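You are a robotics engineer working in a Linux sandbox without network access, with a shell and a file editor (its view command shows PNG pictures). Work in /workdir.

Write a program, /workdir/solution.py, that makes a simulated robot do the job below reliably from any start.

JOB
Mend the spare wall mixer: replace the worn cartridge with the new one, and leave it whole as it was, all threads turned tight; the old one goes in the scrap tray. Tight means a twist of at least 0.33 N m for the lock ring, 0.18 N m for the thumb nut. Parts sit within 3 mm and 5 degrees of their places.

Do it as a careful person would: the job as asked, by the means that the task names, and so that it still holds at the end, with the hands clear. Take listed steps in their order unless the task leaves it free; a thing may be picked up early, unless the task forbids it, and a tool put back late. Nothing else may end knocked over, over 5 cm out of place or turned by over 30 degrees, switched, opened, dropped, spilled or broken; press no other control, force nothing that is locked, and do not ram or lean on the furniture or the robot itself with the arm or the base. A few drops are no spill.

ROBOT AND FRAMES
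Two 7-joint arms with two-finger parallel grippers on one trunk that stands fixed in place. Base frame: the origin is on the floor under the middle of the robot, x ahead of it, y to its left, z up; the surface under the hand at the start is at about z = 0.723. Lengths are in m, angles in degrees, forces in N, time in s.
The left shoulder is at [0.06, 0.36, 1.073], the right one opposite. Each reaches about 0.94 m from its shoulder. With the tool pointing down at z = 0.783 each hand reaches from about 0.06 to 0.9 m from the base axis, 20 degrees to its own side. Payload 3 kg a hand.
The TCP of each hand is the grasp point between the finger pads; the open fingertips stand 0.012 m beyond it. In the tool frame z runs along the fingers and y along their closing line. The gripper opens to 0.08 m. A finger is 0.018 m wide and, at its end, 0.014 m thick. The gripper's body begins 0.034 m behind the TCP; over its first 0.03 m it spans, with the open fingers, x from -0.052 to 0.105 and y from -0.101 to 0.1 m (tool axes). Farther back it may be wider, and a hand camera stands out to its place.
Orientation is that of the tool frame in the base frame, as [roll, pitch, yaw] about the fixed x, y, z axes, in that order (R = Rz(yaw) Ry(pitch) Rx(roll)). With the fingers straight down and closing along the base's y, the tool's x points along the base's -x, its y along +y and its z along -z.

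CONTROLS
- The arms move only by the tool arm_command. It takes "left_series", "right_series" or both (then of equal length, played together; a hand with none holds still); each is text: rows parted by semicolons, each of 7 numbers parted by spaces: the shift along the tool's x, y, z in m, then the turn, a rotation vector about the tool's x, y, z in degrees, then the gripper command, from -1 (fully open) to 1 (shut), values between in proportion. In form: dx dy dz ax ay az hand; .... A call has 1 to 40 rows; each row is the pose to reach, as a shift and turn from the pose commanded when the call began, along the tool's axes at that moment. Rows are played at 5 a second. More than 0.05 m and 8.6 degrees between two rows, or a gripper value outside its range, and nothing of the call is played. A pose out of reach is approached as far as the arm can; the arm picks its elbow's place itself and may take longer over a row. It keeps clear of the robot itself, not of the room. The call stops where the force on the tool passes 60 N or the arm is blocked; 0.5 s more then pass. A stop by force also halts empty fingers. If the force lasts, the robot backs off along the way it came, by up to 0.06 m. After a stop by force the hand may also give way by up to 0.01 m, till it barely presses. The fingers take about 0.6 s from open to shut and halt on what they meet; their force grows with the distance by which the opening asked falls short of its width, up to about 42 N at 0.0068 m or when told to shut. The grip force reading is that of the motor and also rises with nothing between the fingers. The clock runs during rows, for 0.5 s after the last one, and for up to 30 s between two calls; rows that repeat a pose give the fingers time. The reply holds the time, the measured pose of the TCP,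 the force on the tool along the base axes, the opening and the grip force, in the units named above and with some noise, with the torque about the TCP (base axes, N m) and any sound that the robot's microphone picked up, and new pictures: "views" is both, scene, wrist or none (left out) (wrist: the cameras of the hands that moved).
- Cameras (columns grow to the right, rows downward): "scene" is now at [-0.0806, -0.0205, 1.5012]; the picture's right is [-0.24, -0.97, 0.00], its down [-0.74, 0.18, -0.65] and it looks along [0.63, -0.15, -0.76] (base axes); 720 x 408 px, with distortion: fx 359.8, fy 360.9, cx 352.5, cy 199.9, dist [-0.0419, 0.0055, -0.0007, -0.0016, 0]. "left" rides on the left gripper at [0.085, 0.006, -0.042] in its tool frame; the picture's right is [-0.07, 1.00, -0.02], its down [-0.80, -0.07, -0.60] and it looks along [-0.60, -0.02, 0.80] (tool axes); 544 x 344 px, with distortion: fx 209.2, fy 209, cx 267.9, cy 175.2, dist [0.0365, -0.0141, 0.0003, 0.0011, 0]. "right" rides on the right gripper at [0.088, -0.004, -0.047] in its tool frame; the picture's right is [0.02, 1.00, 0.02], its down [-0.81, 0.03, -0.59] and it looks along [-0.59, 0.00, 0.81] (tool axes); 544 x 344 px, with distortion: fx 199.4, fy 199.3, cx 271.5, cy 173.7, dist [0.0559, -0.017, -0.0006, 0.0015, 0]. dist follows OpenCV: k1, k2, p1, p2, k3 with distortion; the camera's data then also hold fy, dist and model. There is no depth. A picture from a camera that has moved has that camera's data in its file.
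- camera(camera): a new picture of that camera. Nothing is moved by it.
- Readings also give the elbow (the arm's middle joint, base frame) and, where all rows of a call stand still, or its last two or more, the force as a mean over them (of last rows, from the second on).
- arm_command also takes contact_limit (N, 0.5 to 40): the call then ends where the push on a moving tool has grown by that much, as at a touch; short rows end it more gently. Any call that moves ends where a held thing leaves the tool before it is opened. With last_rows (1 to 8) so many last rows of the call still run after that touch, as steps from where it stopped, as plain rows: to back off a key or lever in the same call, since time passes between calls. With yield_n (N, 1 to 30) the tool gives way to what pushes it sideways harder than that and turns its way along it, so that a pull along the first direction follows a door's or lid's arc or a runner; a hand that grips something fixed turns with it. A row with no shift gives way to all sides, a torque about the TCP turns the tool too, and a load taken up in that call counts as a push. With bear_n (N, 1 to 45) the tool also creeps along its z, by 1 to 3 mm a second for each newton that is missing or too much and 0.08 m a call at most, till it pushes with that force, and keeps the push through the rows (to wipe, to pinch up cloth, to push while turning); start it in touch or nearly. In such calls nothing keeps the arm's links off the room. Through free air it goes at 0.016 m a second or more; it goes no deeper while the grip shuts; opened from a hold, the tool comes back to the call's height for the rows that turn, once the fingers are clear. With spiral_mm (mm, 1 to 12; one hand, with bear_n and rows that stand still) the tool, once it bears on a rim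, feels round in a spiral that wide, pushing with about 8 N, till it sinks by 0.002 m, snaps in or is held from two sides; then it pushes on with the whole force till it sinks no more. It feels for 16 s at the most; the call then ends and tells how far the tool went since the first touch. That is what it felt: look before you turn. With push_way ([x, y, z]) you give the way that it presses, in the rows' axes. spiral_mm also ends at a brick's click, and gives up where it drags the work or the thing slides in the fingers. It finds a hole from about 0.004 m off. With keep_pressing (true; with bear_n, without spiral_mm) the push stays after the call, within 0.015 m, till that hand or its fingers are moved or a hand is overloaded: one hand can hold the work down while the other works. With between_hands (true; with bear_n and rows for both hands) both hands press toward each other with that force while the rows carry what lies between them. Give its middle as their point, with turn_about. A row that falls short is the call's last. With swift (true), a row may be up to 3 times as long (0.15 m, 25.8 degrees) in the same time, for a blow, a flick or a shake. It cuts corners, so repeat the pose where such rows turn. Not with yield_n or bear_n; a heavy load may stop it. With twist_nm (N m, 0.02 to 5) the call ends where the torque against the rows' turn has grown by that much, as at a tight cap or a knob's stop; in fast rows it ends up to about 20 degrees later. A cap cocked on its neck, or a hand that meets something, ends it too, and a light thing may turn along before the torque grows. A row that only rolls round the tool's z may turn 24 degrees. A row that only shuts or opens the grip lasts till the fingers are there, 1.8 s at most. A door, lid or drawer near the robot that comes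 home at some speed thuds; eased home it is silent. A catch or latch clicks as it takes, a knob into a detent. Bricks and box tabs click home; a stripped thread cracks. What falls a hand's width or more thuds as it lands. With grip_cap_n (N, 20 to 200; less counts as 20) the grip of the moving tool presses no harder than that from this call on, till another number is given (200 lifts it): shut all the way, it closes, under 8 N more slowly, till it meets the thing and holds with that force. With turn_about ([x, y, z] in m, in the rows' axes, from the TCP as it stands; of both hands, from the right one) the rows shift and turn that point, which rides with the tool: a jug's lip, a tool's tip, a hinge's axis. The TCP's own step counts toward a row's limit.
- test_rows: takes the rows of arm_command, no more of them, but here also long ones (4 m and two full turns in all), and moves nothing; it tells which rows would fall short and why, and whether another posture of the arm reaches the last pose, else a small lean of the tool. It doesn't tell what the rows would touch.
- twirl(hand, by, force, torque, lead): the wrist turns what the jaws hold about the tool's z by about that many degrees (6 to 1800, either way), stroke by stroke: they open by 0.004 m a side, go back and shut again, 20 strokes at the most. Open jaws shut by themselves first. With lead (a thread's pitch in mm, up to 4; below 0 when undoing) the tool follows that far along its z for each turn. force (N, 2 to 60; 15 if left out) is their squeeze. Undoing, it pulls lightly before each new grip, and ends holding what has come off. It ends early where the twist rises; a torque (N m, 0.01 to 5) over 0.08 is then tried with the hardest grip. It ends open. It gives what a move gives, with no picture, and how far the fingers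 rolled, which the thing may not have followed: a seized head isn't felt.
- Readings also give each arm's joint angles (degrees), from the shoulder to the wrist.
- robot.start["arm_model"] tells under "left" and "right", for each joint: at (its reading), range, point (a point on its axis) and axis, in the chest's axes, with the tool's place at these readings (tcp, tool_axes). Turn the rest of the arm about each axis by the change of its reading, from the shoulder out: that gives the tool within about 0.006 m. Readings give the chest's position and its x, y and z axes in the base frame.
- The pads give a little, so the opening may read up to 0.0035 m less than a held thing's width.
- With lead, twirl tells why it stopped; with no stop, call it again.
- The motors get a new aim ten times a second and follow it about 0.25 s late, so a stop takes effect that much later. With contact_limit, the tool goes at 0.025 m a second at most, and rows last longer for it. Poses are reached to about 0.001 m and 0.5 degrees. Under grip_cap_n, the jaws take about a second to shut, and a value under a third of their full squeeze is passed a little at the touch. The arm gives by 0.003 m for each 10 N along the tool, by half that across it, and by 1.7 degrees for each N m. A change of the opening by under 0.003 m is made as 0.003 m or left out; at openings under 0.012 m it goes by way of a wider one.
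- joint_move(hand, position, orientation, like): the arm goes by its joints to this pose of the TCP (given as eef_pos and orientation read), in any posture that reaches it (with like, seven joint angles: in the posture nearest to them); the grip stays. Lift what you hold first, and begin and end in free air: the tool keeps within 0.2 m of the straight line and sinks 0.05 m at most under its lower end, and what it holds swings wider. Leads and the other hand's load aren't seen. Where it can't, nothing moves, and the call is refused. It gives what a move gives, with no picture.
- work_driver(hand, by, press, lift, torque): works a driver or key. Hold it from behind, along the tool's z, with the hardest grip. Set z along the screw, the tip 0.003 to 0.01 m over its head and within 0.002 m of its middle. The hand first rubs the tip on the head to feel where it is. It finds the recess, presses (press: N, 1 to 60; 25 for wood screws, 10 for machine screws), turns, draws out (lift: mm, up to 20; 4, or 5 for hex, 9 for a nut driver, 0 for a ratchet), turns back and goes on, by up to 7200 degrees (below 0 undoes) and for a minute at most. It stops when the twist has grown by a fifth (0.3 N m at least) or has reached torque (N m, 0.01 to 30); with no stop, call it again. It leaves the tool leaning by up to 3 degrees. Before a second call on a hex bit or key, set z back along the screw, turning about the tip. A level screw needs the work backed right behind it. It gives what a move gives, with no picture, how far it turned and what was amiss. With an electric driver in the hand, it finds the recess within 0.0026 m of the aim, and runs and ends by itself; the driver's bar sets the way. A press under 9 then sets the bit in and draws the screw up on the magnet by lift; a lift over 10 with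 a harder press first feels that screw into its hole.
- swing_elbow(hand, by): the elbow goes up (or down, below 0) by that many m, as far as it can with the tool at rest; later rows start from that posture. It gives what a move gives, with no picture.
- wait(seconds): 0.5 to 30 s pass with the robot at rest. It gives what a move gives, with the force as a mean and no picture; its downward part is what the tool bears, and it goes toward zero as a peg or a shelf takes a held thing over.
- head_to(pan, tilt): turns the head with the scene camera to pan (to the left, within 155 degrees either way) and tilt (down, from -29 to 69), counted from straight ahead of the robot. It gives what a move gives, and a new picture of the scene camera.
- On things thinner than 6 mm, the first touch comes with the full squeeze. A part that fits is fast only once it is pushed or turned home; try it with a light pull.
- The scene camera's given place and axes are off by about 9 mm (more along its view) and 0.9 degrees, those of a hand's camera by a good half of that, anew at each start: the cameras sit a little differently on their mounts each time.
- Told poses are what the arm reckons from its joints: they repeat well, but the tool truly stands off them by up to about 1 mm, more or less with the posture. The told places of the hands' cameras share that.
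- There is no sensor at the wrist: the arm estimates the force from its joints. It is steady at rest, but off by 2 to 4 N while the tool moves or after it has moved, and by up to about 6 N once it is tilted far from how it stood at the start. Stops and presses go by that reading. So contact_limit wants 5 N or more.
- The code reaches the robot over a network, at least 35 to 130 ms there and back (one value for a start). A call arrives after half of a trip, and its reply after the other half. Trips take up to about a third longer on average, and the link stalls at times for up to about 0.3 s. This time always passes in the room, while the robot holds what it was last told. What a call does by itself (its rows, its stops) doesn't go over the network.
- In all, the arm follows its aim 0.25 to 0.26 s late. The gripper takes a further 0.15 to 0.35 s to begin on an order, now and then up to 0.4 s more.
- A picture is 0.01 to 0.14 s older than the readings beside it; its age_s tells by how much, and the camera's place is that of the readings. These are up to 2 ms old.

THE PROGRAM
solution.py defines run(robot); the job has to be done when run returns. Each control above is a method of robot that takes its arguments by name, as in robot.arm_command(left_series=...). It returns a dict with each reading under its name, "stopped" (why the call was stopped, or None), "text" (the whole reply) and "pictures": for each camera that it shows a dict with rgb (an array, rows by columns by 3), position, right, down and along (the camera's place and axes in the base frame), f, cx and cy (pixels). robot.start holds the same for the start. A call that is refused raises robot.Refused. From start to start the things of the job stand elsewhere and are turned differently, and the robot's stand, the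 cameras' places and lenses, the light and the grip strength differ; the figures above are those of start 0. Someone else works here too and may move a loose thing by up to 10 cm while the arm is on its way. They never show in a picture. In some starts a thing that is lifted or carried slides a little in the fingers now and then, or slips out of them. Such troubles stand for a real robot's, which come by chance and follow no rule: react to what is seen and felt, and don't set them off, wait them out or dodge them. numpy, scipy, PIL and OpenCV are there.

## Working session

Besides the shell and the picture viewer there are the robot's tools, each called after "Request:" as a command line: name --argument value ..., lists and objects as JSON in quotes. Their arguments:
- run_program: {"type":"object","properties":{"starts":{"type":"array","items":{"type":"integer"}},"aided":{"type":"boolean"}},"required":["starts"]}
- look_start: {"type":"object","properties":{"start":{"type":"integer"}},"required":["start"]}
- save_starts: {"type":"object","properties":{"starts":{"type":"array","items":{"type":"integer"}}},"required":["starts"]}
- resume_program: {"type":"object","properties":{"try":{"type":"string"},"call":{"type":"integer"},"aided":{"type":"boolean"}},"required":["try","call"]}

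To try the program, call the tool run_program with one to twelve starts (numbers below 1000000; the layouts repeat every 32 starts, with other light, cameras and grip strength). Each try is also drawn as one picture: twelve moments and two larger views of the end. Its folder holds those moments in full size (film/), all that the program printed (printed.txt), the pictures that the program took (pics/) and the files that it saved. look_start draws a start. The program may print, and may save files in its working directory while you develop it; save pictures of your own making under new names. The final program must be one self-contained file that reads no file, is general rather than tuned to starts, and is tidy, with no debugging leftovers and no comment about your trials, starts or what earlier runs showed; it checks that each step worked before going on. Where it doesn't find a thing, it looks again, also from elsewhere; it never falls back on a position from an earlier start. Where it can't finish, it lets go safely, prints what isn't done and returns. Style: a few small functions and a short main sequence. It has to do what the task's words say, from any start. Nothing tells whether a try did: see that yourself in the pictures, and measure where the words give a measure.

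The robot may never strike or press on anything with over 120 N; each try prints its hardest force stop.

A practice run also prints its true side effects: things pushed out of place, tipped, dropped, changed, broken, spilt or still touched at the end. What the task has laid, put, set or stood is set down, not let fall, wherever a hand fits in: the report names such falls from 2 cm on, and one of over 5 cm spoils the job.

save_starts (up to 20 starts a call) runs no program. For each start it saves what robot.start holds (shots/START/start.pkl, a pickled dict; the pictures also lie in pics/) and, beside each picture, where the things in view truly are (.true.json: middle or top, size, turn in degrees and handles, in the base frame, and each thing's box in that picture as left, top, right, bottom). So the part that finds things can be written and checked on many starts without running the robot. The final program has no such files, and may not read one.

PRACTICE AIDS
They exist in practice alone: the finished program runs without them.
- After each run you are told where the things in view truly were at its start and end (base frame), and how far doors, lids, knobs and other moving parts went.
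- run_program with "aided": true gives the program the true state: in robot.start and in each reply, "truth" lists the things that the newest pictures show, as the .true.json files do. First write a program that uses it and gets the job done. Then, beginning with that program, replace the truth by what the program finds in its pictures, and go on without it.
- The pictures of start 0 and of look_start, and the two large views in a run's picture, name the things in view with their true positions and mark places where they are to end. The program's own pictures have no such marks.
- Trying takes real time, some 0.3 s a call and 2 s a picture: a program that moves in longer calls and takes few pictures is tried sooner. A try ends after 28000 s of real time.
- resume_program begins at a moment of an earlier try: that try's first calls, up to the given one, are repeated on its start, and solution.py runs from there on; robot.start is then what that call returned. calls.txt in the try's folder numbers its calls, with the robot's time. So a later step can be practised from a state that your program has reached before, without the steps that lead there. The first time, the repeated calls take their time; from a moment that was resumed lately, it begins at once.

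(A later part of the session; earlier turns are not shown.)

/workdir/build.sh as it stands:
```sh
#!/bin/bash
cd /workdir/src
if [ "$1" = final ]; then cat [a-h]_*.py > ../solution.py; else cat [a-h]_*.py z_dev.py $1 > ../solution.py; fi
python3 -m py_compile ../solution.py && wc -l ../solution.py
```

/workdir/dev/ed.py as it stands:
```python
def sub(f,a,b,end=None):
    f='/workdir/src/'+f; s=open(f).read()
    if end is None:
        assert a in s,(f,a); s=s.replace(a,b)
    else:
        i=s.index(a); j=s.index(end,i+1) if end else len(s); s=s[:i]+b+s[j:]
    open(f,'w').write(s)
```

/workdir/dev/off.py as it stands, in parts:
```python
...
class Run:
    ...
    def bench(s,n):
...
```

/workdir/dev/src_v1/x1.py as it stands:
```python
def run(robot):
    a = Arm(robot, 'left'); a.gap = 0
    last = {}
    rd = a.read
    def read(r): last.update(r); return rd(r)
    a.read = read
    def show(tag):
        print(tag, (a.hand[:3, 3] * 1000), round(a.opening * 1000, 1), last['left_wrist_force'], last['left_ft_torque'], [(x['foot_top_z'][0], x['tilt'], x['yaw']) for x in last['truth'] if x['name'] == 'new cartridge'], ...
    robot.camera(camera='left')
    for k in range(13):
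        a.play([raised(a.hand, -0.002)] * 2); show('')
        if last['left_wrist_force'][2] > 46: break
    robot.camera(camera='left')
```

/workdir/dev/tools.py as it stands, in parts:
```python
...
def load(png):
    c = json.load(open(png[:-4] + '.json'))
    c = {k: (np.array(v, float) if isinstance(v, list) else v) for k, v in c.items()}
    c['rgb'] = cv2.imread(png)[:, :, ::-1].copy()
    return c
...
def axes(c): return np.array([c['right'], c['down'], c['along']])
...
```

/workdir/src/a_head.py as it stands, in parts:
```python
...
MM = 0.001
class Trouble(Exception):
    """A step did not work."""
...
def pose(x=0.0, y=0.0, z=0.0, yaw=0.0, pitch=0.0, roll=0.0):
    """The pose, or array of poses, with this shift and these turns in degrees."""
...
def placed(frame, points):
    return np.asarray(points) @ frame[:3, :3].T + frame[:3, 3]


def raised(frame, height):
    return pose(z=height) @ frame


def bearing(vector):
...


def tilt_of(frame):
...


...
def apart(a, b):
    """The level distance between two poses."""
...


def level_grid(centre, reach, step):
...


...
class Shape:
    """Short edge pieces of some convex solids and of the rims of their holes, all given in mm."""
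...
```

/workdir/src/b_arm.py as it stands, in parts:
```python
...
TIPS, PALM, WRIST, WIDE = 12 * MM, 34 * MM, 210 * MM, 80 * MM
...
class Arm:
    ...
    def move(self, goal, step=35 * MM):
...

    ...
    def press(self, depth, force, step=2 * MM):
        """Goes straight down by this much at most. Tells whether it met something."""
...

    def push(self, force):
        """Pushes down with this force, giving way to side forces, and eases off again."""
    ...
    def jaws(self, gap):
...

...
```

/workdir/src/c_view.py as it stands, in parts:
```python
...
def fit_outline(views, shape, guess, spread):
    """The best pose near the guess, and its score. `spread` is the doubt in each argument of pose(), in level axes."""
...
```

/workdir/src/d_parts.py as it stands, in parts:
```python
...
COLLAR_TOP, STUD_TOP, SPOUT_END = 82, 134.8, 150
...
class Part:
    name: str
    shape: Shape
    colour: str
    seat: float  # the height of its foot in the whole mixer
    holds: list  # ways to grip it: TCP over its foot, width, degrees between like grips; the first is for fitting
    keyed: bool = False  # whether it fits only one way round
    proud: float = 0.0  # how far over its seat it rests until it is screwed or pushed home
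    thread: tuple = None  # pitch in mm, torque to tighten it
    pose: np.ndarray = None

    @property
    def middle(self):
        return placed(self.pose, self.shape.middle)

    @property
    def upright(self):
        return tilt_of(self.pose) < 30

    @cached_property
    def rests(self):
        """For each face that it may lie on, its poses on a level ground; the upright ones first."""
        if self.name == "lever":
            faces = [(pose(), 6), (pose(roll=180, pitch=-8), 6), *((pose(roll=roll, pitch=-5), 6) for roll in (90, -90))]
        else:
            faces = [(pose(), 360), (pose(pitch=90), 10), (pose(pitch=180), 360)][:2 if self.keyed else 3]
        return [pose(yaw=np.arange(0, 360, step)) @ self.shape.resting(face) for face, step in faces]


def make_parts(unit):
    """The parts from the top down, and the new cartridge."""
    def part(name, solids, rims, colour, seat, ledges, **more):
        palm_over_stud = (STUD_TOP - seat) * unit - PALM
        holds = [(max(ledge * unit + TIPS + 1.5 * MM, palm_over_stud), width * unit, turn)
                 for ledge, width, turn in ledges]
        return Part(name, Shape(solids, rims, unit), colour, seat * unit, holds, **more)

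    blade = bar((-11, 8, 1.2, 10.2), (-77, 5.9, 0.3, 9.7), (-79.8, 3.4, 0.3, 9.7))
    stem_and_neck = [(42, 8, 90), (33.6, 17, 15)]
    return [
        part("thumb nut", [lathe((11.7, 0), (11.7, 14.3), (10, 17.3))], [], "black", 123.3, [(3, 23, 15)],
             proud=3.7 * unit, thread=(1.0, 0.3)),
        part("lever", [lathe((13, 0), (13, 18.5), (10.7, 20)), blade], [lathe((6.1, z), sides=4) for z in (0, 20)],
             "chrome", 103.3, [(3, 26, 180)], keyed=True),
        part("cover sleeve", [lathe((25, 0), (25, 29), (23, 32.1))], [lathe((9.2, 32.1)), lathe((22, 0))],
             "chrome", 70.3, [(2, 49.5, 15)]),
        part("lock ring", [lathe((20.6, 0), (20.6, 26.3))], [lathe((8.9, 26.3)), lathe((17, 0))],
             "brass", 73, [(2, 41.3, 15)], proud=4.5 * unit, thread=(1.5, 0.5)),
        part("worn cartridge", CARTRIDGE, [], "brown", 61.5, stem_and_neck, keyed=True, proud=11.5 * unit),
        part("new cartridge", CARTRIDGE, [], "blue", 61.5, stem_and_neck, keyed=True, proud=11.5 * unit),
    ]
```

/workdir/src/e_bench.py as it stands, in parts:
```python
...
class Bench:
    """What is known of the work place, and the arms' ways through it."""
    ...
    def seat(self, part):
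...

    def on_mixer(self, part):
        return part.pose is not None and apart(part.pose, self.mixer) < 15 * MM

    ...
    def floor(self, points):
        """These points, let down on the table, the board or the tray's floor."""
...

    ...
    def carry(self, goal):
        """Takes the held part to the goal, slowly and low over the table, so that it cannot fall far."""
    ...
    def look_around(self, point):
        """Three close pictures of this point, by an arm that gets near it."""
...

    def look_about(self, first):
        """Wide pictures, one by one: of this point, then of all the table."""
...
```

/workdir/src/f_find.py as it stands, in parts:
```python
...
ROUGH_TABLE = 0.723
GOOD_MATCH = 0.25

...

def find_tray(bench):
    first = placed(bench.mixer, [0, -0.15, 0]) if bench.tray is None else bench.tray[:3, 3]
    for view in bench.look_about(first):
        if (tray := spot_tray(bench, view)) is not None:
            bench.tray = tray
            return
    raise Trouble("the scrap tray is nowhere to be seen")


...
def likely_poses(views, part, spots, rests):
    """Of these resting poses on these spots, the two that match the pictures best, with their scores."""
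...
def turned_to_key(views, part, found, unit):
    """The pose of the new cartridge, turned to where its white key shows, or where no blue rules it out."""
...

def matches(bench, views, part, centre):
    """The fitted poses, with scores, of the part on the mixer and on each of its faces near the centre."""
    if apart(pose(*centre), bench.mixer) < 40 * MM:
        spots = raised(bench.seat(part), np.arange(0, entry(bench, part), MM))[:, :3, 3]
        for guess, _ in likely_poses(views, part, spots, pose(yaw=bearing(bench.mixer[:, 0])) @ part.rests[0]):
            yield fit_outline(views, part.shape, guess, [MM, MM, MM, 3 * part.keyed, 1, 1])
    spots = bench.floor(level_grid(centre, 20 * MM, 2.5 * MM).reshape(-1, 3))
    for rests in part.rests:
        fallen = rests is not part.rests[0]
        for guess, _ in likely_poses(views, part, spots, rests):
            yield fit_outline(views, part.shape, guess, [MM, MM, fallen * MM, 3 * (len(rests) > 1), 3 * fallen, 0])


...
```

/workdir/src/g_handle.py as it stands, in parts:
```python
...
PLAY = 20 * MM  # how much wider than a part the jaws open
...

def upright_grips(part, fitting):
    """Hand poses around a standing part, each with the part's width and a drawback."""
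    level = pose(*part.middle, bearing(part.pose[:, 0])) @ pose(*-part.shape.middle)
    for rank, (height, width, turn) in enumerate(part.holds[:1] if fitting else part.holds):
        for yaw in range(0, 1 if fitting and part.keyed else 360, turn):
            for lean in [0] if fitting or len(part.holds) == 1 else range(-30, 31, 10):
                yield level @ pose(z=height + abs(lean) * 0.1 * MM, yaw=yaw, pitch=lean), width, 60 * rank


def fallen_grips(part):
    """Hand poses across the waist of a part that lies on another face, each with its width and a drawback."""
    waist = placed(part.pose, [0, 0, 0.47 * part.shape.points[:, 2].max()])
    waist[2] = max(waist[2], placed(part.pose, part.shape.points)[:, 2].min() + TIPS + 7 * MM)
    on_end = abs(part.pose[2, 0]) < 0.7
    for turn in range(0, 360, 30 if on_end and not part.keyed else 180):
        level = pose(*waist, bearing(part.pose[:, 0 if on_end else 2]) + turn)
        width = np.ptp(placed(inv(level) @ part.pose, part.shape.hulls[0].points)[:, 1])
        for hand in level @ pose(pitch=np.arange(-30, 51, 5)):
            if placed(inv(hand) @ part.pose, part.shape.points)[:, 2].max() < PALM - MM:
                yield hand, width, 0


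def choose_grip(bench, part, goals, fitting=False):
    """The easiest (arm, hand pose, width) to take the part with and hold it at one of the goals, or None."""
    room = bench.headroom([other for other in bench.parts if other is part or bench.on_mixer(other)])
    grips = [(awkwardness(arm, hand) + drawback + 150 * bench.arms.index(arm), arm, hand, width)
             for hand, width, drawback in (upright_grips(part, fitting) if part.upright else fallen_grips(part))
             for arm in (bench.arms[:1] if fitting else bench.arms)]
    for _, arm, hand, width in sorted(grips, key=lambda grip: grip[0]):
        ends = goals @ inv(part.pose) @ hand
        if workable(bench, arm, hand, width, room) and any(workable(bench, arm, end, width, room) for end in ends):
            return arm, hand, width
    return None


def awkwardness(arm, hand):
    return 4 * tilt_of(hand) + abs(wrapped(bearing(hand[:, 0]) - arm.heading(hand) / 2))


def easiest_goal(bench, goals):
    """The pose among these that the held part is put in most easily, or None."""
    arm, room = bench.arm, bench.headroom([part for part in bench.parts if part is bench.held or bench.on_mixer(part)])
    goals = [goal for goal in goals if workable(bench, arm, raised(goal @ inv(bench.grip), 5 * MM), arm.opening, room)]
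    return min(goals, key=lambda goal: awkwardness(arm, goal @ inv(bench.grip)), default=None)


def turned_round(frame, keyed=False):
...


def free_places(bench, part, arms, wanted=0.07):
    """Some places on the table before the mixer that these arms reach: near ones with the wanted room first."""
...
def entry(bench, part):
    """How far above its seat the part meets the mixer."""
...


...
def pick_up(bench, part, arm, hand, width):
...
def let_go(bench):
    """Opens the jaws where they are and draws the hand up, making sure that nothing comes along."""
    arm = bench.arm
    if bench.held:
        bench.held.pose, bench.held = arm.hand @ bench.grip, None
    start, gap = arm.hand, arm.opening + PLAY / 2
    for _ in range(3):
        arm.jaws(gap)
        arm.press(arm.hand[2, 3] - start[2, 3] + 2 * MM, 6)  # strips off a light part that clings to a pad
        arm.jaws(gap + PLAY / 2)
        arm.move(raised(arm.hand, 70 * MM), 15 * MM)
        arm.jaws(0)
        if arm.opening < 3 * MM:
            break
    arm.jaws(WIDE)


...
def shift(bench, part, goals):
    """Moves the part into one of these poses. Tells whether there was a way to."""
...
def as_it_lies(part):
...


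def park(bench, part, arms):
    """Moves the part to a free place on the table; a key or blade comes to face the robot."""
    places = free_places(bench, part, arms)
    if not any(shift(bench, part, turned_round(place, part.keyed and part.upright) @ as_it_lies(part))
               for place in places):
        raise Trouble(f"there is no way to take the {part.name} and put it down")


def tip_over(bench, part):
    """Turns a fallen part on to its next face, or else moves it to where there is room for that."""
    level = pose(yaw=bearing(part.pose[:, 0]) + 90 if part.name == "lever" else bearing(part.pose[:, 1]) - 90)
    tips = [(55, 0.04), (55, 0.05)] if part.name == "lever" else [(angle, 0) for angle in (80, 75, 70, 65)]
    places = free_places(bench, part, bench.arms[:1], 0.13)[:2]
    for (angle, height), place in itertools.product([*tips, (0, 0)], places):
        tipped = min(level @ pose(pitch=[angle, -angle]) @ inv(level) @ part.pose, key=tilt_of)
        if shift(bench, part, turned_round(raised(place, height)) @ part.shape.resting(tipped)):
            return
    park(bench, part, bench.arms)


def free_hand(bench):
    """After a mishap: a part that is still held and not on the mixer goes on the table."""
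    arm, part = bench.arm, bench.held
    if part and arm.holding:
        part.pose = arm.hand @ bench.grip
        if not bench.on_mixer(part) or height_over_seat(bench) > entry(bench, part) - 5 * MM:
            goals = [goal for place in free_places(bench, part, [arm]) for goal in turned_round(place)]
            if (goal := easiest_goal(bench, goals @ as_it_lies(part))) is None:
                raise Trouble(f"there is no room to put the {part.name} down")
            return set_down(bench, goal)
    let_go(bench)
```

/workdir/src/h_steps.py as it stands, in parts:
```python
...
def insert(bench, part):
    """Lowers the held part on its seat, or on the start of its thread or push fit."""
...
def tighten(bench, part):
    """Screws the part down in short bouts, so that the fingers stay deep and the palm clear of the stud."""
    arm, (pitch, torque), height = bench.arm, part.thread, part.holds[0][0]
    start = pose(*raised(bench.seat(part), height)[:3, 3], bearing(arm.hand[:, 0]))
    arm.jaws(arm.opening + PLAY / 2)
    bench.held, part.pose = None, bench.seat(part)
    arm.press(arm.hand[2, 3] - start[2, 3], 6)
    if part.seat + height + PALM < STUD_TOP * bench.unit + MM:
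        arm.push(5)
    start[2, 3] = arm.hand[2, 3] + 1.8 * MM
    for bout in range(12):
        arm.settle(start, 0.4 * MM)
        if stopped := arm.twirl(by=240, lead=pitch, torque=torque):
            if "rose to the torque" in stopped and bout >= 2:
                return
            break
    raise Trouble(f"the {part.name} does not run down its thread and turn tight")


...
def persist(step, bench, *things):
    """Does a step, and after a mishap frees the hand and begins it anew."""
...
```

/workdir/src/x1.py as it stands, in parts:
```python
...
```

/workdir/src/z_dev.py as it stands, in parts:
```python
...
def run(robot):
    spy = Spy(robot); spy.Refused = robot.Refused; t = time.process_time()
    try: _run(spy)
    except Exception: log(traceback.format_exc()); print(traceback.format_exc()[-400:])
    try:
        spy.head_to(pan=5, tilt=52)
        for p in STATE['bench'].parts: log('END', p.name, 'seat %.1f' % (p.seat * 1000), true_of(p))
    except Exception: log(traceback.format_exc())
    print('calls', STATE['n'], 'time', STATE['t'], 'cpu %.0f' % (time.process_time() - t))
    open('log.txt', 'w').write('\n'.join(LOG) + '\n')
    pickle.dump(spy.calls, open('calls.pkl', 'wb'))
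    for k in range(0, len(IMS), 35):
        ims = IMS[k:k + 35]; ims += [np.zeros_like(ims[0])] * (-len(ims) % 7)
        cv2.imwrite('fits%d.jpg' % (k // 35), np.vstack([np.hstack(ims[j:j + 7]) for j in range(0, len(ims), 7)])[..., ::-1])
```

View /workdir/dev/m1.png

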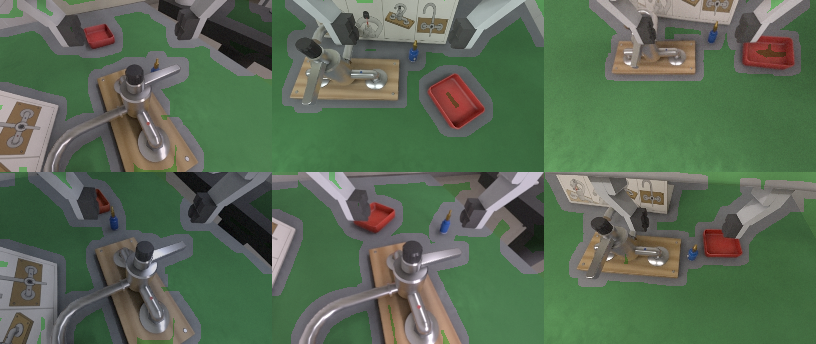

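```bash
cd /workdir && cat > /tmp/e4.py <<'EOF'
import sys; sys.path.insert(0,'/workdir/dev')
from ed import sub
sub('d_parts.py','''    pose: np.ndarray = None
''','''    pose: np.ndarray = None  # None while it is not known where or how it lies
    trace: np.ndarray = None  # where to look for it first then
''')
sub('d_parts.py','    def part(name','''    def part(name, solids, rims, colour, seat, ledges, proud=0.0, **more):
        palm_over_stud = (STUD_TOP - seat - proud) * unit - PALM
        holds = [(max(ledge * unit + TIPS + 1.5 * MM, palm_over_stud), width * unit, turn)
                 for ledge, width, turn in ledges]
        return Part(name, Shape(solids, rims, unit), colour, seat * unit, holds, proud=proud * unit, **more)

''','    blade = ')
sub('d_parts.py','proud=3.7 * unit','proud=4.5')
sub('d_parts.py','proud=4.5 * unit','proud=4.5')
sub('d_parts.py','proud=11.5 * unit','proud=11.5')
sub('f_find.py','GOOD_MATCH = 0.25','GOOD_MATCH = 0.27')
sub('f_find.py','def matches','''def matches(bench, views, part, centre, faces):
    """The fitted poses, with scores, of the part near the centre: on the mixer, and on so many of its faces."""
    if apart(pose(*centre), bench.mixer) < 40 * MM:
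        spots = raised(bench.seat(part), np.arange(0, entry(bench, part), MM))[:, :3, 3]
        for guess, _ in likely_poses(views, part, spots, pose(yaw=bearing(bench.mixer[:, 0])) @ part.rests[0]):
            yield fit_outline(views, part.shape, guess, [MM, MM, MM, 3 * part.keyed, 1, 1])
    spots = bench.floor(level_grid(centre, 20 * MM, 2.5 * MM).reshape(-1, 3))
    for rests in part.rests[:faces]:
        for guess, _ in likely_poses(views, part, spots, rests):
            yield fit_outline(views, part.shape, guess, [MM, MM, 0, 3 * (len(rests) > 1), 0, 0])


def measure(bench, part, guess, fallen=False):
    """Looks closely for the part near the guessed pose. Tells whether it is there."""
    centre = np.r_[placed(guess, part.shape.middle)[:2], placed(guess, part.shape.points)[:, 2].max()]
    views = bench.look_around(centre)
    found, score = max(matches(bench, views, part, centre, None if fallen else 1),
                       key=lambda match: match[1], default=(guess, 0))
    if fallen:
        leaning, better = fit_outline(views, part.shape, found, [2 * MM, 2 * MM, 2 * MM, 5, 8, 8 * (found[2, 2] > 0.5)])
        if better > 1.25 * score:
            found, score = leaning, better / 1.25
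    if score < GOOD_MATCH:
        return False
    part.pose = found
    if part.colour == "blue" and part.upright and norm((found - bench.seat(part))[:3, 3]) > 4 * MM:
        part.pose = turned_to_key(views, part, found, bench.unit)
    return True


def locate(bench, part):
    """Finds the part: where it was left, or else anywhere on the table."""
    if part.pose is not None:
        if measure(bench, part, part.pose, not part.upright):
            return
        part.trace, part.pose = part.middle, None
    elif apart(pose(*part.trace), bench.mixer) < 0.06 and measure(bench, part, bench.seat(part)):
        return
    for view in bench.look_about(part.trace):
        spots = bench.floor(level_grid(view.eye + 0.25 * view.axes[2], 0.26, 4 * MM).reshape(-1, 3))
        guesses = [guess for rests in part.rests for guess in likely_poses([view], part, spots, rests)]
        if any(measure(bench, part, guess, True) for guess, _ in sorted(guesses, key=lambda guess: -guess[1])[:3]):
            return
    raise Trouble(f"the {part.name} is nowhere to be seen")


''','')
sub('g_handle.py','def upright_grips','''def upright_grips(bench, part, fitting):
    """Hand poses around a standing part, each with the part's width and a drawback."""
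    for rank, (height, width, turn) in enumerate(part.holds[:1] if fitting else part.holds):
        if bench.on_mixer(part):
            height = max(height, bench.palm_on_stud - part.pose[2, 3])
        for yaw in range(0, 1 if fitting and part.keyed else 360, turn):
            for lean in [0] if fitting or len(part.holds) == 1 else range(-30, 31, 10):
                yield part.pose @ pose(z=height + abs(lean) * 0.1 * MM, yaw=yaw, pitch=lean), width, 60 * rank


''','def fallen_grips')
sub('g_handle.py','upright_grips(part, fitting) if','upright_grips(bench, part, fitting) if')
sub('g_handle.py','''    grips = [(awkwardness''','''    if part.upright:  # the jaws will set it straight
        axis = bench.mixer[:2, 3] if bench.on_mixer(part) else part.middle[:2]
        part.pose = pose(*axis, part.pose[2, 3], bearing(part.pose[:, 0]))
    grips = [(awkwardness''')
sub('e_bench.py','''    def on_mixer(self, part):''','''    @property
    def palm_on_stud(self):
        """The height of the TCP at which the palm meets the cartridge's stud."""
        return self.mixer[2, 3] + STUD_TOP * self.unit - PALM

    def on_mixer(self, part):''')
sub('g_handle.py','''    arm = bench.arm
    if bench.held:
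        bench.held.pose, bench.held = arm.hand @ bench.grip, None
''','''    arm, part = bench.arm, bench.held
    if part:
        bench.held, part.pose = None, arm.hand @ bench.grip
        if not arm.holding or tilt_of(part.pose) > 5:
            part.trace, part.pose = part.middle, None
''')
sub('h_steps.py','''    arm, (pitch, torque), height''','''    arm, (pitch, torque) = bench.arm, part.thread
    arm.jaws(arm.opening + PLAY / 2)
    bench.held, part.pose = None, bench.seat(part)
    deepest = part.pose[2, 3] + part.holds[0][0]
    arm.press(arm.hand[2, 3] - deepest, 6)
    if deepest < bench.palm_on_stud:
        arm.push(5)
    start = pose(*bench.mixer[:2, 3], arm.hand[2, 3] + 1.8 * MM, bearing(arm.hand[:, 0]))
''','    for bout')
sub('h_steps.py','''        find_tray(bench)
        locate(bench, new)''','''        new.trace = placed(bench.mixer, [0, -0.1, 0])
        find_tray(bench)
        locate(bench, new)''')
EOF
python3 /tmp/e4.py; ./build.sh
cat > dev/ev <<'EOF'
#!/bin/bash
# ev RUNPREFIX : events
for d in /workdir/runs/$1*; do r=$(basename $d); echo "== $r"; W=${W:-150} /workdir/dev/lg $r | grep -E "${2:-\*\*|!! (take_off|scrap|fit) |Error}" ; done
EOF
chmod +x dev/ev
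```

```text
1222 ../solution.py
```

Request:
run_program --starts '[0,8,22,30,1,13]' --aided true

```text
start 0: the program ran to its end; ended at 61 s after 42 calls; force stops 0; side effects: none; picture: runs/023_start0/film.png
truly, at the start (base frame, m): new cartridge middle [0.553, -0.01, 0.76], turned -176.0 degrees; cover sleeve middle [0.647, 0.049, 0.81], turned -96.0 degrees; mixer lever middle [0.612, 0.053, 0.837], turned -96.0 degrees; thumb nut middle [0.647, 0.049, 0.857], turned 34.0 degrees; scrap top [0.615, -0.297, 0.727], turned -96.0 degrees; scrap tray middle [0.615, -0.297, 0.737], turned -96.0 degrees
truly, at the end (base frame, m): new cartridge middle [0.553, -0.01, 0.76], turned -176.0 degrees; cover sleeve middle [0.647, 0.049, 0.81], turned -96.0 degrees; mixer lever middle [0.612, 0.053, 0.837], turned -96.0 degrees; thumb nut middle [0.647, 0.049, 0.857], turned 34.0 degrees; scrap top [0.615, -0.297, 0.727], turned -96.0 degrees; scrap tray middle [0.615, -0.297, 0.737], turned -96.0 degrees; leaflet middle [0.955, 0.09, 0.849], turned -110.0 degrees
 True) for guess, _ in sorted(guesses, key=lambda guess: -guess[1])[:3]):
           ~~~~~~~^^^^^^^^^^^^^^^^^^^^^^^^^^
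  File "solution.py", line 1183, in g
    if after: log(name, '->', after(r, *a, **k), '(%.0fs)' % (time.process_time() - t) if time.process_time() - t > 3 else '')
                              ~~~~~^^^^^^^^^^^^
TypeError: <lambda>() takes 4 positional arguments but 5 were given

calls 42 time 60.6 cpu 6

start 8: the program ran to its end; ended at 61 s after 41 calls; force stops 0; side effects: none; picture: runs/023_start8/film.png
truly, at the start (base frame, m): new cartridge middle [0.696, -0.317, 0.77], turned -172.0 degrees; cover sleeve middle [0.73, -0.136, 0.826], turned -105.0 degrees; mixer lever middle [0.693, -0.127, 0.857], turned -105.0 degrees; thumb nut middle [0.73, -0.136, 0.878], turned -105.0 degrees; scrap top [0.724, -0.425, 0.733], turned -100.0 degrees; scrap tray middle [0.724, -0.425, 0.742], turned -100.0 degrees
truly, at the end (base frame, m): new cartridge middle [0.696, -0.317, 0.77], turned -172.0 degrees; cover sleeve middle [0.73, -0.136, 0.826], turned -105.0 degrees; mixer lever middle [0.693, -0.127, 0.857], turned -105.0 degrees; thumb nut middle [0.73, -0.136, 0.878], turned -104.0 degrees; scrap top [0.724, -0.425, 0.733], turned -100.0 degrees; scrap tray middle [0.724, -0.425, 0.742], turned -100.0 degrees; leaflet middle [1.041, -0.097, 0.856], turned -107.0 degrees
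 True) for guess, _ in sorted(guesses, key=lambda guess: -guess[1])[:3]):
           ~~~~~~~^^^^^^^^^^^^^^^^^^^^^^^^^^
  File "solution.py", line 1183, in g
    if after: log(name, '->', after(r, *a, **k), '(%.0fs)' % (time.process_time() - t) if time.process_time() - t > 3 else '')
                              ~~~~~^^^^^^^^^^^^
TypeError: <lambda>() takes 4 positional arguments but 5 were given

calls 41 time 61.0 cpu 7

start 22: the program ran to its end; ended at 108 s after 70 calls; force stops 0; side effects: none; picture: runs/023_start22/film.png
truly, at the start (base frame, m): new cartridge middle [0.787, -0.174, 0.752], turned 101.0 degrees; cover sleeve middle [0.743, 0.025, 0.803], turned -99.0 degrees; mixer lever middle [0.708, 0.03, 0.832], turned -99.0 degrees; thumb nut middle [0.743, 0.025, 0.851], turned -99.0 degrees; scrap top [0.702, -0.318, 0.718], turned -108.0 degrees; scrap tray middle [0.702, -0.318, 0.728], turned -108.0 degrees
truly, at the end (base frame, m): new cartridge middle [0.787, -0.174, 0.752], turned 101.0 degrees; cover sleeve middle [0.743, 0.025, 0.803], turned -99.0 degrees; mixer lever middle [0.708, 0.03, 0.832], turned -99.0 degrees; thumb nut middle [0.743, 0.025, 0.851], turned -99.0 degrees; scrap top [0.702, -0.318, 0.718], turned -108.0 degrees; scrap tray middle [0.702, -0.318, 0.728], turned -108.0 degrees; leaflet middle [1.001, -0.083, 0.848], turned -110.0 degrees
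 True) for guess, _ in sorted(guesses, key=lambda guess: -guess[1])[:3]):
           ~~~~~~~^^^^^^^^^^^^^^^^^^^^^^^^^^
  File "solution.py", line 1183, in g
    if after: log(name, '->', after(r, *a, **k), '(%.0fs)' % (time.process_time() - t) if time.process_time() - t > 3 else '')
                              ~~~~~^^^^^^^^^^^^
TypeError: <lambda>() takes 4 positional arguments but 5 were given

calls 70 time 107.5 cpu 8

start 30: the program ran to its end; ended at 61 s after 39 calls; force stops 0; side effects: none; picture: runs/023_start30/film.png
truly, at the start (base frame, m): new cartridge middle [0.583, 0.063, 0.764], turned 33.0 degrees; cover sleeve middle [0.719, 0.262, 0.816], turned -77.0 degrees; mixer lever middle [0.685, 0.254, 0.843], turned -77.0 degrees; thumb nut middle [0.719, 0.262, 0.865], turned -69.0 degrees; scrap top [0.805, -0.004, 0.73], turned 56.0 degrees
truly, at the end (base frame, m): new cartridge middle [0.583, 0.063, 0.764], turned 33.0 degrees; cover sleeve middle [0.719, 0.262, 0.816], turned -77.0 degrees; mixer lever middle [0.685, 0.254, 0.843], turned -77.0 degrees; thumb nut middle [0.719, 0.262, 0.865], turned -69.0 degrees; scrap top [0.805, -0.004, 0.73], turned 56.0 degrees; scrap tray middle [0.805, -0.004, 0.74], turned 56.0 degrees
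 True) for guess, _ in sorted(guesses, key=lambda guess: -guess[1])[:3]):
           ~~~~~~~^^^^^^^^^^^^^^^^^^^^^^^^^^
  File "solution.py", line 1183, in g
    if after: log(name, '->', after(r, *a, **k), '(%.0fs)' % (time.process_time() - t) if time.process_time() - t > 3 else '')
                              ~~~~~^^^^^^^^^^^^
TypeError: <lambda>() takes 4 positional arguments but 5 were given

calls 39 time 60.9 cpu 6

start 1: the program ran to its end; ended at 106 s after 72 calls; force stops 0; side effects: none; picture: runs/023_start1/film.png
truly, at the start (base frame, m): new cartridge middle [0.764, -0.144, 0.767], turned -176.0 degrees; cover sleeve middle [0.711, 0.023, 0.823], turned -102.0 degrees; mixer lever middle [0.674, 0.031, 0.852], turned -102.0 degrees; thumb nut middle [0.711, 0.023, 0.876], turned 26.0 degrees; scrap top [0.588, -0.141, 0.73], turned 125.0 degrees; scrap tray middle [0.588, -0.141, 0.74], turned 125.0 degrees
truly, at the end (base frame, m): new cartridge middle [0.764, -0.144, 0.767], turned -176.0 degrees; cover sleeve middle [0.711, 0.023, 0.823], turned -102.0 degrees; mixer lever middle [0.674, 0.031, 0.852], turned -102.0 degrees; thumb nut middle [0.711, 0.023, 0.876], turned 26.0 degrees; scrap top [0.588, -0.141, 0.73], turned 125.0 degrees; scrap tray middle [0.588, -0.141, 0.74], turned 125.0 degrees; leaflet middle [1.002, 0.087, 0.854], turned -96.0 degrees
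 True) for guess, _ in sorted(guesses, key=lambda guess: -guess[1])[:3]):
           ~~~~~~~^^^^^^^^^^^^^^^^^^^^^^^^^^
  File "solution.py", line 1183, in g
    if after: log(name, '->', after(r, *a, **k), '(%.0fs)' % (time.process_time() - t) if time.process_time() - t > 3 else '')
                              ~~~~~^^^^^^^^^^^^
TypeError: <lambda>() takes 4 positional arguments but 5 were given

calls 72 time 106.1 cpu 8

start 13: the program ran to its end; ended at 63 s after 39 calls; force stops 0; side effects: none; picture: runs/023_start13/film.png
truly, at the start (base frame, m): new cartridge middle [0.614, 0.33, 0.755], turned 130.0 degrees; cover sleeve middle [0.735, 0.24, 0.811], turned -89.0 degrees; mixer lever middle [0.696, 0.239, 0.841], turned -89.0 degrees; thumb nut middle [0.735, 0.24, 0.863], turned 177.0 degrees; scrap top [0.745, -0.067, 0.718], turned -102.0 degrees; scrap tray middle [0.745, -0.067, 0.727], turned -102.0 degrees
truly, at the end (base frame, m): new cartridge middle [0.614, 0.33, 0.755], turned 130.0 degrees; cover sleeve middle [0.735, 0.24, 0.811], turned -89.0 degrees; mixer lever middle [0.696, 0.239, 0.841], turned -89.0 degrees; thumb nut middle [0.735, 0.24, 0.863], turned 177.0 degrees; scrap top [0.745, -0.067, 0.718], turned -102.0 degrees; leaflet middle [1.013, 0.169, 0.857], turned -108.0 degrees; scrap tray middle [0.745, -0.067, 0.727], turned -102.0 degrees
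 True) for guess, _ in sorted(guesses, key=lambda guess: -guess[1])[:3]):
           ~~~~~~~^^^^^^^^^^^^^^^^^^^^^^^^^^
  File "solution.py", line 1183, in g
    if after: log(name, '->', after(r, *a, **k), '(%.0fs)' % (time.process_time() - t) if time.process_time() - t > 3 else '')
                              ~~~~~^^^^^^^^^^^^
TypeError: <lambda>() takes 4 positional arguments but 5 were given

calls 39 time 62.6 cpu 7
```

```bash
cd /workdir && sed -i 's/wrap(.measure., lambda r, b, p, g:/wrap("measure", lambda r, b, p, *a:/; s/print(traceback.format_exc()\[-400:\])/print(traceback.format_exc()[-100:])/' src/z_dev.py && ./build.sh
```

```text
1222 ../solution.py
```

Request:
run_program --starts '[8,22]' --aided true

```text
start 8: the program ran to its end; ended at 1229 s after 498 calls; force stops 0; side effects: none; picture: runs/024_start8/film.png
truly, at the start (base frame, m): new cartridge middle [0.696, -0.317, 0.77], turned -172.0 degrees; cover sleeve middle [0.73, -0.136, 0.826], turned -105.0 degrees; mixer lever middle [0.693, -0.127, 0.857], turned -105.0 degrees; thumb nut middle [0.73, -0.136, 0.878], turned -105.0 degrees; scrap top [0.724, -0.425, 0.733], turned -100.0 degrees; scrap tray middle [0.724, -0.425, 0.742], turned -100.0 degrees
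truly, at the end (base frame, m): new cartridge middle [0.729, -0.136, 0.839], turned -104.0 degrees; cover sleeve middle [0.729, -0.136, 0.826], turned -134.0 degrees; mixer lever middle [0.694, -0.127, 0.857], turned -105.0 degrees; thumb nut middle [0.73, -0.136, 0.878], turned 150.0 degrees; worn cartridge middle [0.723, -0.423, 0.774], turned -84.0 degrees; scrap top [0.724, -0.425, 0.733], turned -100.0 degrees
calls 498 time 1228.7 cpu 48

start 22: the program ran to its end; ended at 1385 s after 562 calls; force stops 0; side effects: none; picture: runs/024_start22/film.png
truly, at the start (base frame, m): new cartridge middle [0.787, -0.174, 0.752], turned 101.0 degrees; cover sleeve middle [0.743, 0.025, 0.803], turned -99.0 degrees; mixer lever middle [0.708, 0.03, 0.832], turned -99.0 degrees; thumb nut middle [0.743, 0.025, 0.851], turned -99.0 degrees; scrap top [0.702, -0.318, 0.718], turned -108.0 degrees; scrap tray middle [0.702, -0.318, 0.728], turned -108.0 degrees
truly, at the end (base frame, m): cover sleeve middle [0.743, 0.024, 0.803], turned -108.0 degrees; mixer lever middle [0.708, 0.03, 0.832], turned -100.0 degrees; thumb nut middle [0.743, 0.025, 0.851], turned 148.0 degrees; worn cartridge middle [0.699, -0.318, 0.756], turned -94.0 degrees; scrap top [0.702, -0.318, 0.718], turned -108.0 degrees
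Setback: there is no way to take the new cartridge and put it down.
calls 562 time 1384.5 cpu 54
```

```bash
cd /workdir; W=200 dev/ev 024_start8 "\*\*|!!|push|spiral|'lead'|x1.*at \[-?[0-9]\.|MEASURED worn" | sed "s/'by': 240, //" | cut -c1-190;  W=170 dev/lg 024_start22 235 400 | grep -v "FIT\|{12}\|{10}\|{6}" | uniq -f2 | head -40
```

```text
== 024_start8
 118 294.1 ** SLID mixer lever [0.4 0.2 2. -0.5 -3. ] open 29.1
 212 529.9 measure -> MEASURED worn cartridge [-0. -0.5 70. -0.9 -0.1 -0.5] tilt 0 TRUE@212 [-1.1 -0.4 70.2] yaw -1 tilt 0 
 238 578.4 measure -> MEASURED worn cartridge [67.3 -279.5 4. 14.5 0. 0. ] tilt 0 TRUE@238 [65.7 -279.6 5.2] yaw 20 tilt 0 
 257 612.5 FIT new cartridge x1 0.55 at [1.1 -0.5 108.7 -0.3 0.6 -0.2] tilt 1 TRUE@257 [-1.6 -0. 109.4] yaw -1 tilt 0 
 262 627.8 . {'bear_n': 8, 'spiral_mm': 3} z 133.0 open 9.0 F [-0.6, -0.2, 0.6] it sank and bears again, or is held from two sides; 
 277 639.8 push 132.7 -1,-1,3 | 132.4 -2,-0,8 | 130.9 -0,-0,9 | 130.9 -1,-1,13 | 130.9 -2,-1,17 | 130.8 -2,-2,22 | 130.8 -3,-2,25 | 130.8 -4,-1,30 | 130.8 -2,-2,32 | 130.8 -3,-1,37 | 130.7 -
 311 693.7 FIT lock ring x1 0.73 at [-1.7 0.9 168.1 0.2 0.4 0. ] tilt 0 TRUE@311 [0.1 1.4 169.5] yaw 92 tilt 0 
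 319 708.5 push 117.8 1,-1,6 | 117.8 1,-1,1
 323 730.0 . twirl {'force': 40, 'lead': 1.5, 'torque': 0.5} z 119.5 open 70.6 F [1.0, -0.7, 0.5] 240.0 
 327 752.6 . twirl {'force': 40, 'lead': 1.5, 'torque': 0.5} z 118.4 open 70.3 F [-0.7, 0.4, -0.3] 240.0 
 331 775.5 . twirl {'force': 40, 'lead': 1.5, 'torque': 0.5} z 117.8 open 70.3 F [-0.7, -0.2, -0.2] 240.0 
 333 796.6 . twirl {'force': 40, 'lead': 1.5, 'torque': 0.5} z 119.1 open 70.3 F [-1.3, -0.9, 0.9] 240.0 
 335 818.0 . twirl {'force': 40, 'lead': 1.5, 'torque': 0.5} z 118.5 open 70.3 F [-0.7, 0.0, -0.2] 240.0 
 339 836.2 . twirl {'force': 40, 'lead': 1.5, 'torque': 0.5} z 118.9 open 70.3 F [-0.8, 0.8, -0.3] 30.0 the twist at the wrist rose to the torque asked for
 374 894.3 FIT cover sleeve x1 0.64 at [-0.9 -0.7 168.5 -14.7 0.4 0. ] tilt 0 TRUE@374 [1.3 -0.6 168.4] yaw -30 tilt 0 
 411 967.1 FIT lever x1 0.51 at [-3.5 0.5 170.5 0.3 -2.1 0.1] tilt 2 TRUE@411 [-38.3 -0.5 168.5] yaw 0 tilt 1 
 457 1043.9 FIT thumb nut x1 0.70 at [-0.9 -0.6 166.9 -15.1 0.3 0. ] tilt 0 TRUE@457 [-0.3 -0.1 168.2] yaw -30 tilt 0 
 466 1070.8 . twirl {'force': 40, 'lead': 1.0, 'torque': 0.3} z 159.0 open 40.9 F [-0.5, 1.0, 0.3] 240.0 
 468 1091.5 . twirl {'force': 40, 'lead': 1.0, 'torque': 0.3} z 158.6 open 38.6 F [-0.8, -0.6, 0.8] 240.0 
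 471 1113.1 . twirl {'force': 40, 'lead': 1.0, 'torque': 0.3} z 159.3 open 40.9 F [-1.2, -0.3, 0.1] 240.0 
 475 1135.5 . twirl {'force': 40, 'lead': 1.0, 'torque': 0.3} z 158.9 open 40.9 F [-1.2, 0.2, -0.1] 240.0 
 477 1156.4 . twirl {'force': 40, 'lead': 1.0, 'torque': 0.3} z 158.9 open 38.9 F [-0.6, -0.1, 0.2] 240.0 
 480 1178.1 . twirl {'force': 40, 'lead': 1.0, 'torque': 0.3} z 158.9 open 40.6 F [-0.3, 1.4, 0.7] 240.0 
 483 1204.4 . twirl {'force': 40, 'lead': 1.0, 'torque': 0.3} z 159.5 open 40.6 F [-0.9, 0.9, 0.0] 62.0 the twist at the wrist rose to the torque asked for
 245 644.5 spot_tray -> [699.6 -318.6 714.1 -18.4] true [[0.702, -0.318, 0.728], -108.0] 
 252 657.5 measure -> MEASURED worn cartridge [12.5 -346.7 4. 8.9 0. 0. ] tilt 0 TRUE@252 [10. -345.9 3.9] yaw 5 tilt 0 
 252 657.5 fit new cartridge
 259 671.4 measure -> MEASURED new cartridge [73.1 -191.2 0. 110.2 0. 0. ] tilt 0 TRUE@259 [74.8 -190.1 -0.1] yaw -160 tilt 0 
 259 671.4 choose_grip -> None 
 259 671.4 park new cartridge
 259 671.4 choose_grip -> None 
 259 671.4 !! park there is no way to take the new cartridge and put it down
 259 671.4 !! fit there is no way to take the new cartridge and put it down
 265 681.4 fit new cartridge
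 272 694.2 measure -> MEASURED new cartridge [73.3 -191.1 0. 114.7 0. 0. ] tilt 0 TRUE@272 [74.8 -190.1 -0.1] yaw -160 tilt 0 
 272 694.2 choose_grip -> None 
 272 694.2 park new cartridge
 272 694.2 choose_grip -> right [73.3 -191.1 49.3 -20.3 -10. 0. ] w 17.6 
 282 710.0 grasp -> opening 16.0 
 282 710.0 set_down [-140. -120. 0. 0. 0. 0.]
 300 752.7 measure -> MEASURED new cartridge [-139.6 -119.3 0. 81.1 0. 0. ] tilt 0 TRUE@300 [-140.4 -121.4 -0.1] yaw 84 tilt 0 
 300 752.7 choose_grip -> None 
 300 752.7 park new cartridge
 300 752.7 choose_grip -> left [-139.6 -119.3 57. -8.9 0. 0. ] w 8.3 
 308 765.7 grasp -> opening 8.2 
 308 765.7 set_down [-140. -120. 0. 0. 0. 0.]
 323 790.2 measure -> MEASURED new cartridge [-140.9 -120.2 0. -2.2 0. 0. ] tilt 0 TRUE@323 [-143.5 -120.9 -0.1] yaw -0 tilt 0 
 323 790.2 choose_grip -> left [-140.9 -120.2 57. -2.2 0. 0. ] w 8.3 
 332 804.0 grasp -> opening 8.2 
 332 804.0 insert new cartridge
 335 810.3 fit_mixer -> True [742.66, 25.49, 714.71, -8.86] s 1.035 mount [3.5 0.1 -6.3 -4. -1.4 -6.1] 
 339 817.5 . {7} z 120.2 open 8.2 F [-1.1, 1.8, 6.2] 
 354 830.6 push 120.0 -3,3,10 | 120.0 -6,4,15 | 120.0 -4,3,18 | 119.9 -5,4,21 | 119.9 -4,4,26 | 119.9 -5,3,29 | 119.9 -4,2,33 | 119.9 -6,4,36 | 119.8 -6,4,41 | 119.7 -8,5
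 367 851.4 measure -> MEASURED new cartridge [0.4 -0.1 63.7 -0. 0.5 0.6] tilt 1 TRUE@367 [-1.6 -0.7 62.3] yaw -0 tilt 1 
 367 851.4 fit lock ring
 376 870.3 measure -> MEASURED lock ring [-140.3 199.7 0. 8.9 0. 0. ] tilt 0 TRUE@376 [-140. 199.3 -0.7] yaw -178 tilt 0 
 376 870.3 choose_grip -> left [-140.3 199.7 25.3 8.9 0. 0. ] w 42.7 
 385 881.6 grasp -> opening 43.2 
 385 881.6 insert lock ring
 388 889.5 fit_mixer -> True [742.54, 25.36, 714.27, -8.86] s 1.035 mount [3.5 0.1 -6.3 -4. -1.4 -6.1] 
 392 900.8 . {7} z 105.0 open 43.2 F [0.4, 0.2, 0.6] TOUCH
 396 905.3 push 104.8 -2,1,7 | 104.7 -1,1,2
 398 925.6 . twirl {'force': 40, 'by': 240, 'lead': 1.5, 'torque': 0.5} z 104.6 open 65.3 F [0.7, 1.4, -1.6] 240.0 
 400 947.8 . twirl {'force': 40, 'by': 240, 'lead': 1.5, 'torque': 0.5} z 105.1 open 66.3 F [-0.1, 0.9, 0.7] 240.0 
```

```bash
cd /workdir && cat > /tmp/e5.py <<'EOF'
import sys; sys.path.insert(0,'/workdir/dev')
from ed import sub
sub('g_handle.py','''part.pose[2, 3], bearing(part.pose[:, 0]))
    grips = [(awkwardness(arm, hand)''','''part.pose[2, 3], bearing((part.pose if part.keyed else bench.mixer)[:, 0]))
    grips = [(awkwardness(bench, hand)''')
sub('g_handle.py','def awkwardness','''def awkwardness(bench, hand):
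    return 4 * tilt_of(hand) + abs(bearing((inv(bench.mixer) @ hand)[:, 0]))


''','def easiest_goal')
sub('g_handle.py','awkwardness(arm, goal @','awkwardness(bench, goal @')
sub('g_handle.py','def park','''def park(bench, part, arms):
    """Moves the part to a free place on the table, if possible with its key or blade toward the robot."""
    for keyed, place in itertools.product((part.keyed and part.upright, False), free_places(bench, part, arms)):
        if shift(bench, part, turned_round(place, keyed) @ as_it_lies(part)):
            return
    raise Trouble(f"there is no way to take the {part.name} and put it down")


''','def tip_over')
EOF
python3 /tmp/e5.py
cat > dev/mkx.py <<'EOF'
# mkx.py RUN N bodyfile -> src/x1.py : bench state as it was after call N
import pickle,sys,numpy as np
run,n=sys.argv[1],int(sys.argv[2])
C={c[0]:c for c in pickle.load(open(f'/workdir/runs/{run}/calls.pkl','rb'))}
def armof(c): return c[2].get('hand') or c[2].get('camera') or ('left' if 'left_series' in c[2] else 'right' if 'right_series' in c[2] else None)
b=C[n+1][4]; mounts={}
for k in sorted(C):
    if armof(C[k]) and C[k][4]['mount'] is not None: mounts[armof(C[k])]=C[k][4]['mount'].tolist()
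L=lambda a: None if a is None else a.tolist()
open('/workdir/src/x1.py','w').write(f'''
def make_bench(robot):
    A = lambda a: None if a is None else np.array(a)
    bench = Bench(robot); bench.mixer, bench.unit, bench.tray, bench.grip = A({L(b['mixer'])}), {float(b['unit'])}, A({L(b['tray'])}), A({L(b['grip'])})
    bench.arms.sort(key=lambda arm: norm(bench.mixer[:3, 3] - arm.shoulder))
    for arm in bench.arms:
        arm.mount = A({mounts}.get(arm.name)); arm.gap = arm.opening
        if arm.name == {armof(C[n+1])!r}: bench.arm = arm
    bench.parts = make_parts(bench.unit)
    for p in bench.parts:
        p.pose = A({ {k:L(v) for k,v in b['poses'].items()} }[p.name]); p.trace = placed(bench.mixer, [-0.1, 0, 0])
        if p.name == {b['held']!r}: bench.held, bench.arm.gap, bench.arm.holding = p, 0, bench.arm.opening
    return bench
'''+open(sys.argv[3]).read())
EOF
cat > dev/x_drop.py <<'EOF'
def upset(bench, part, turn):
    locate(bench, part)
    place = free_places(bench, part, bench.arms[:1], 0.1)[0]
    pick_up(bench, part, *choose_grip(bench, part, turned_round(place)))
    arm = bench.arm
    bench.carry(raised(place, 0.06))
    arm.move(raised(arm.hand, 0.05) @ turn)
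    arm.jaws(arm.opening + 0.012); bench.robot.wait(seconds=2)
    free_hand(bench)
def right(bench, part):
    for _ in range(7):
        locate(bench, part)
        if part.upright: return
        tip_over(bench, part)
def _run(robot):
    bench = make_bench(robot)
    for k, turn in TESTS:
        part = bench.parts[k]
        try:
            upset(bench, part, turn)
            persist(right, bench, part)
        except Trouble as e: print('FAILED', part.name, e)
EOF
(cat dev/x_drop.py; echo "TESTS = [(5, pose(pitch=40)), (0, pose(pitch=-50)), (3, pose(pitch=-60)), (2, pose(pitch=-60))]") > /tmp/body.py
python3 dev/mkx.py 024_start8 238 /tmp/body.py && ./build.sh x1.py
```

```text
1258 ../solution.py
```

Request:
resume_program --try "024_start8" --call 238 --aided true

```text
start 8: the program ran to its end; ended at 1144 s after 327 calls; force stops 0; side effects: none; picture: runs/025_start8/film.png
truly, at the start (base frame, m): new cartridge middle [0.696, -0.317, 0.77], turned -172.0 degrees; cover sleeve middle [0.73, -0.136, 0.826], turned -105.0 degrees; mixer lever middle [0.693, -0.127, 0.857], turned -105.0 degrees; thumb nut middle [0.73, -0.136, 0.878], turned -105.0 degrees; scrap top [0.724, -0.425, 0.733], turned -100.0 degrees; scrap tray middle [0.724, -0.425, 0.742], turned -100.0 degrees
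truly, at the end (base frame, m): new cartridge middle [0.422, -0.364, 0.77], turned 82.0 degrees; cover sleeve middle [0.616, -0.002, 0.747], turned -105.0 degrees; mixer lever middle [0.527, -0.125, 0.74], turned -105.0 degrees; thumb nut middle [0.488, -0.373, 0.739], turned -108.0 degrees; scrap top [0.724, -0.425, 0.733], turned -100.0 degrees; leaflet middle [1.041, -0.097, 0.856], turned -107.0 degrees; scrap tray middle [0.724, -0.425, 0.742], turned -100.0 degrees
calls 327 time 1144.0 cpu 69
```

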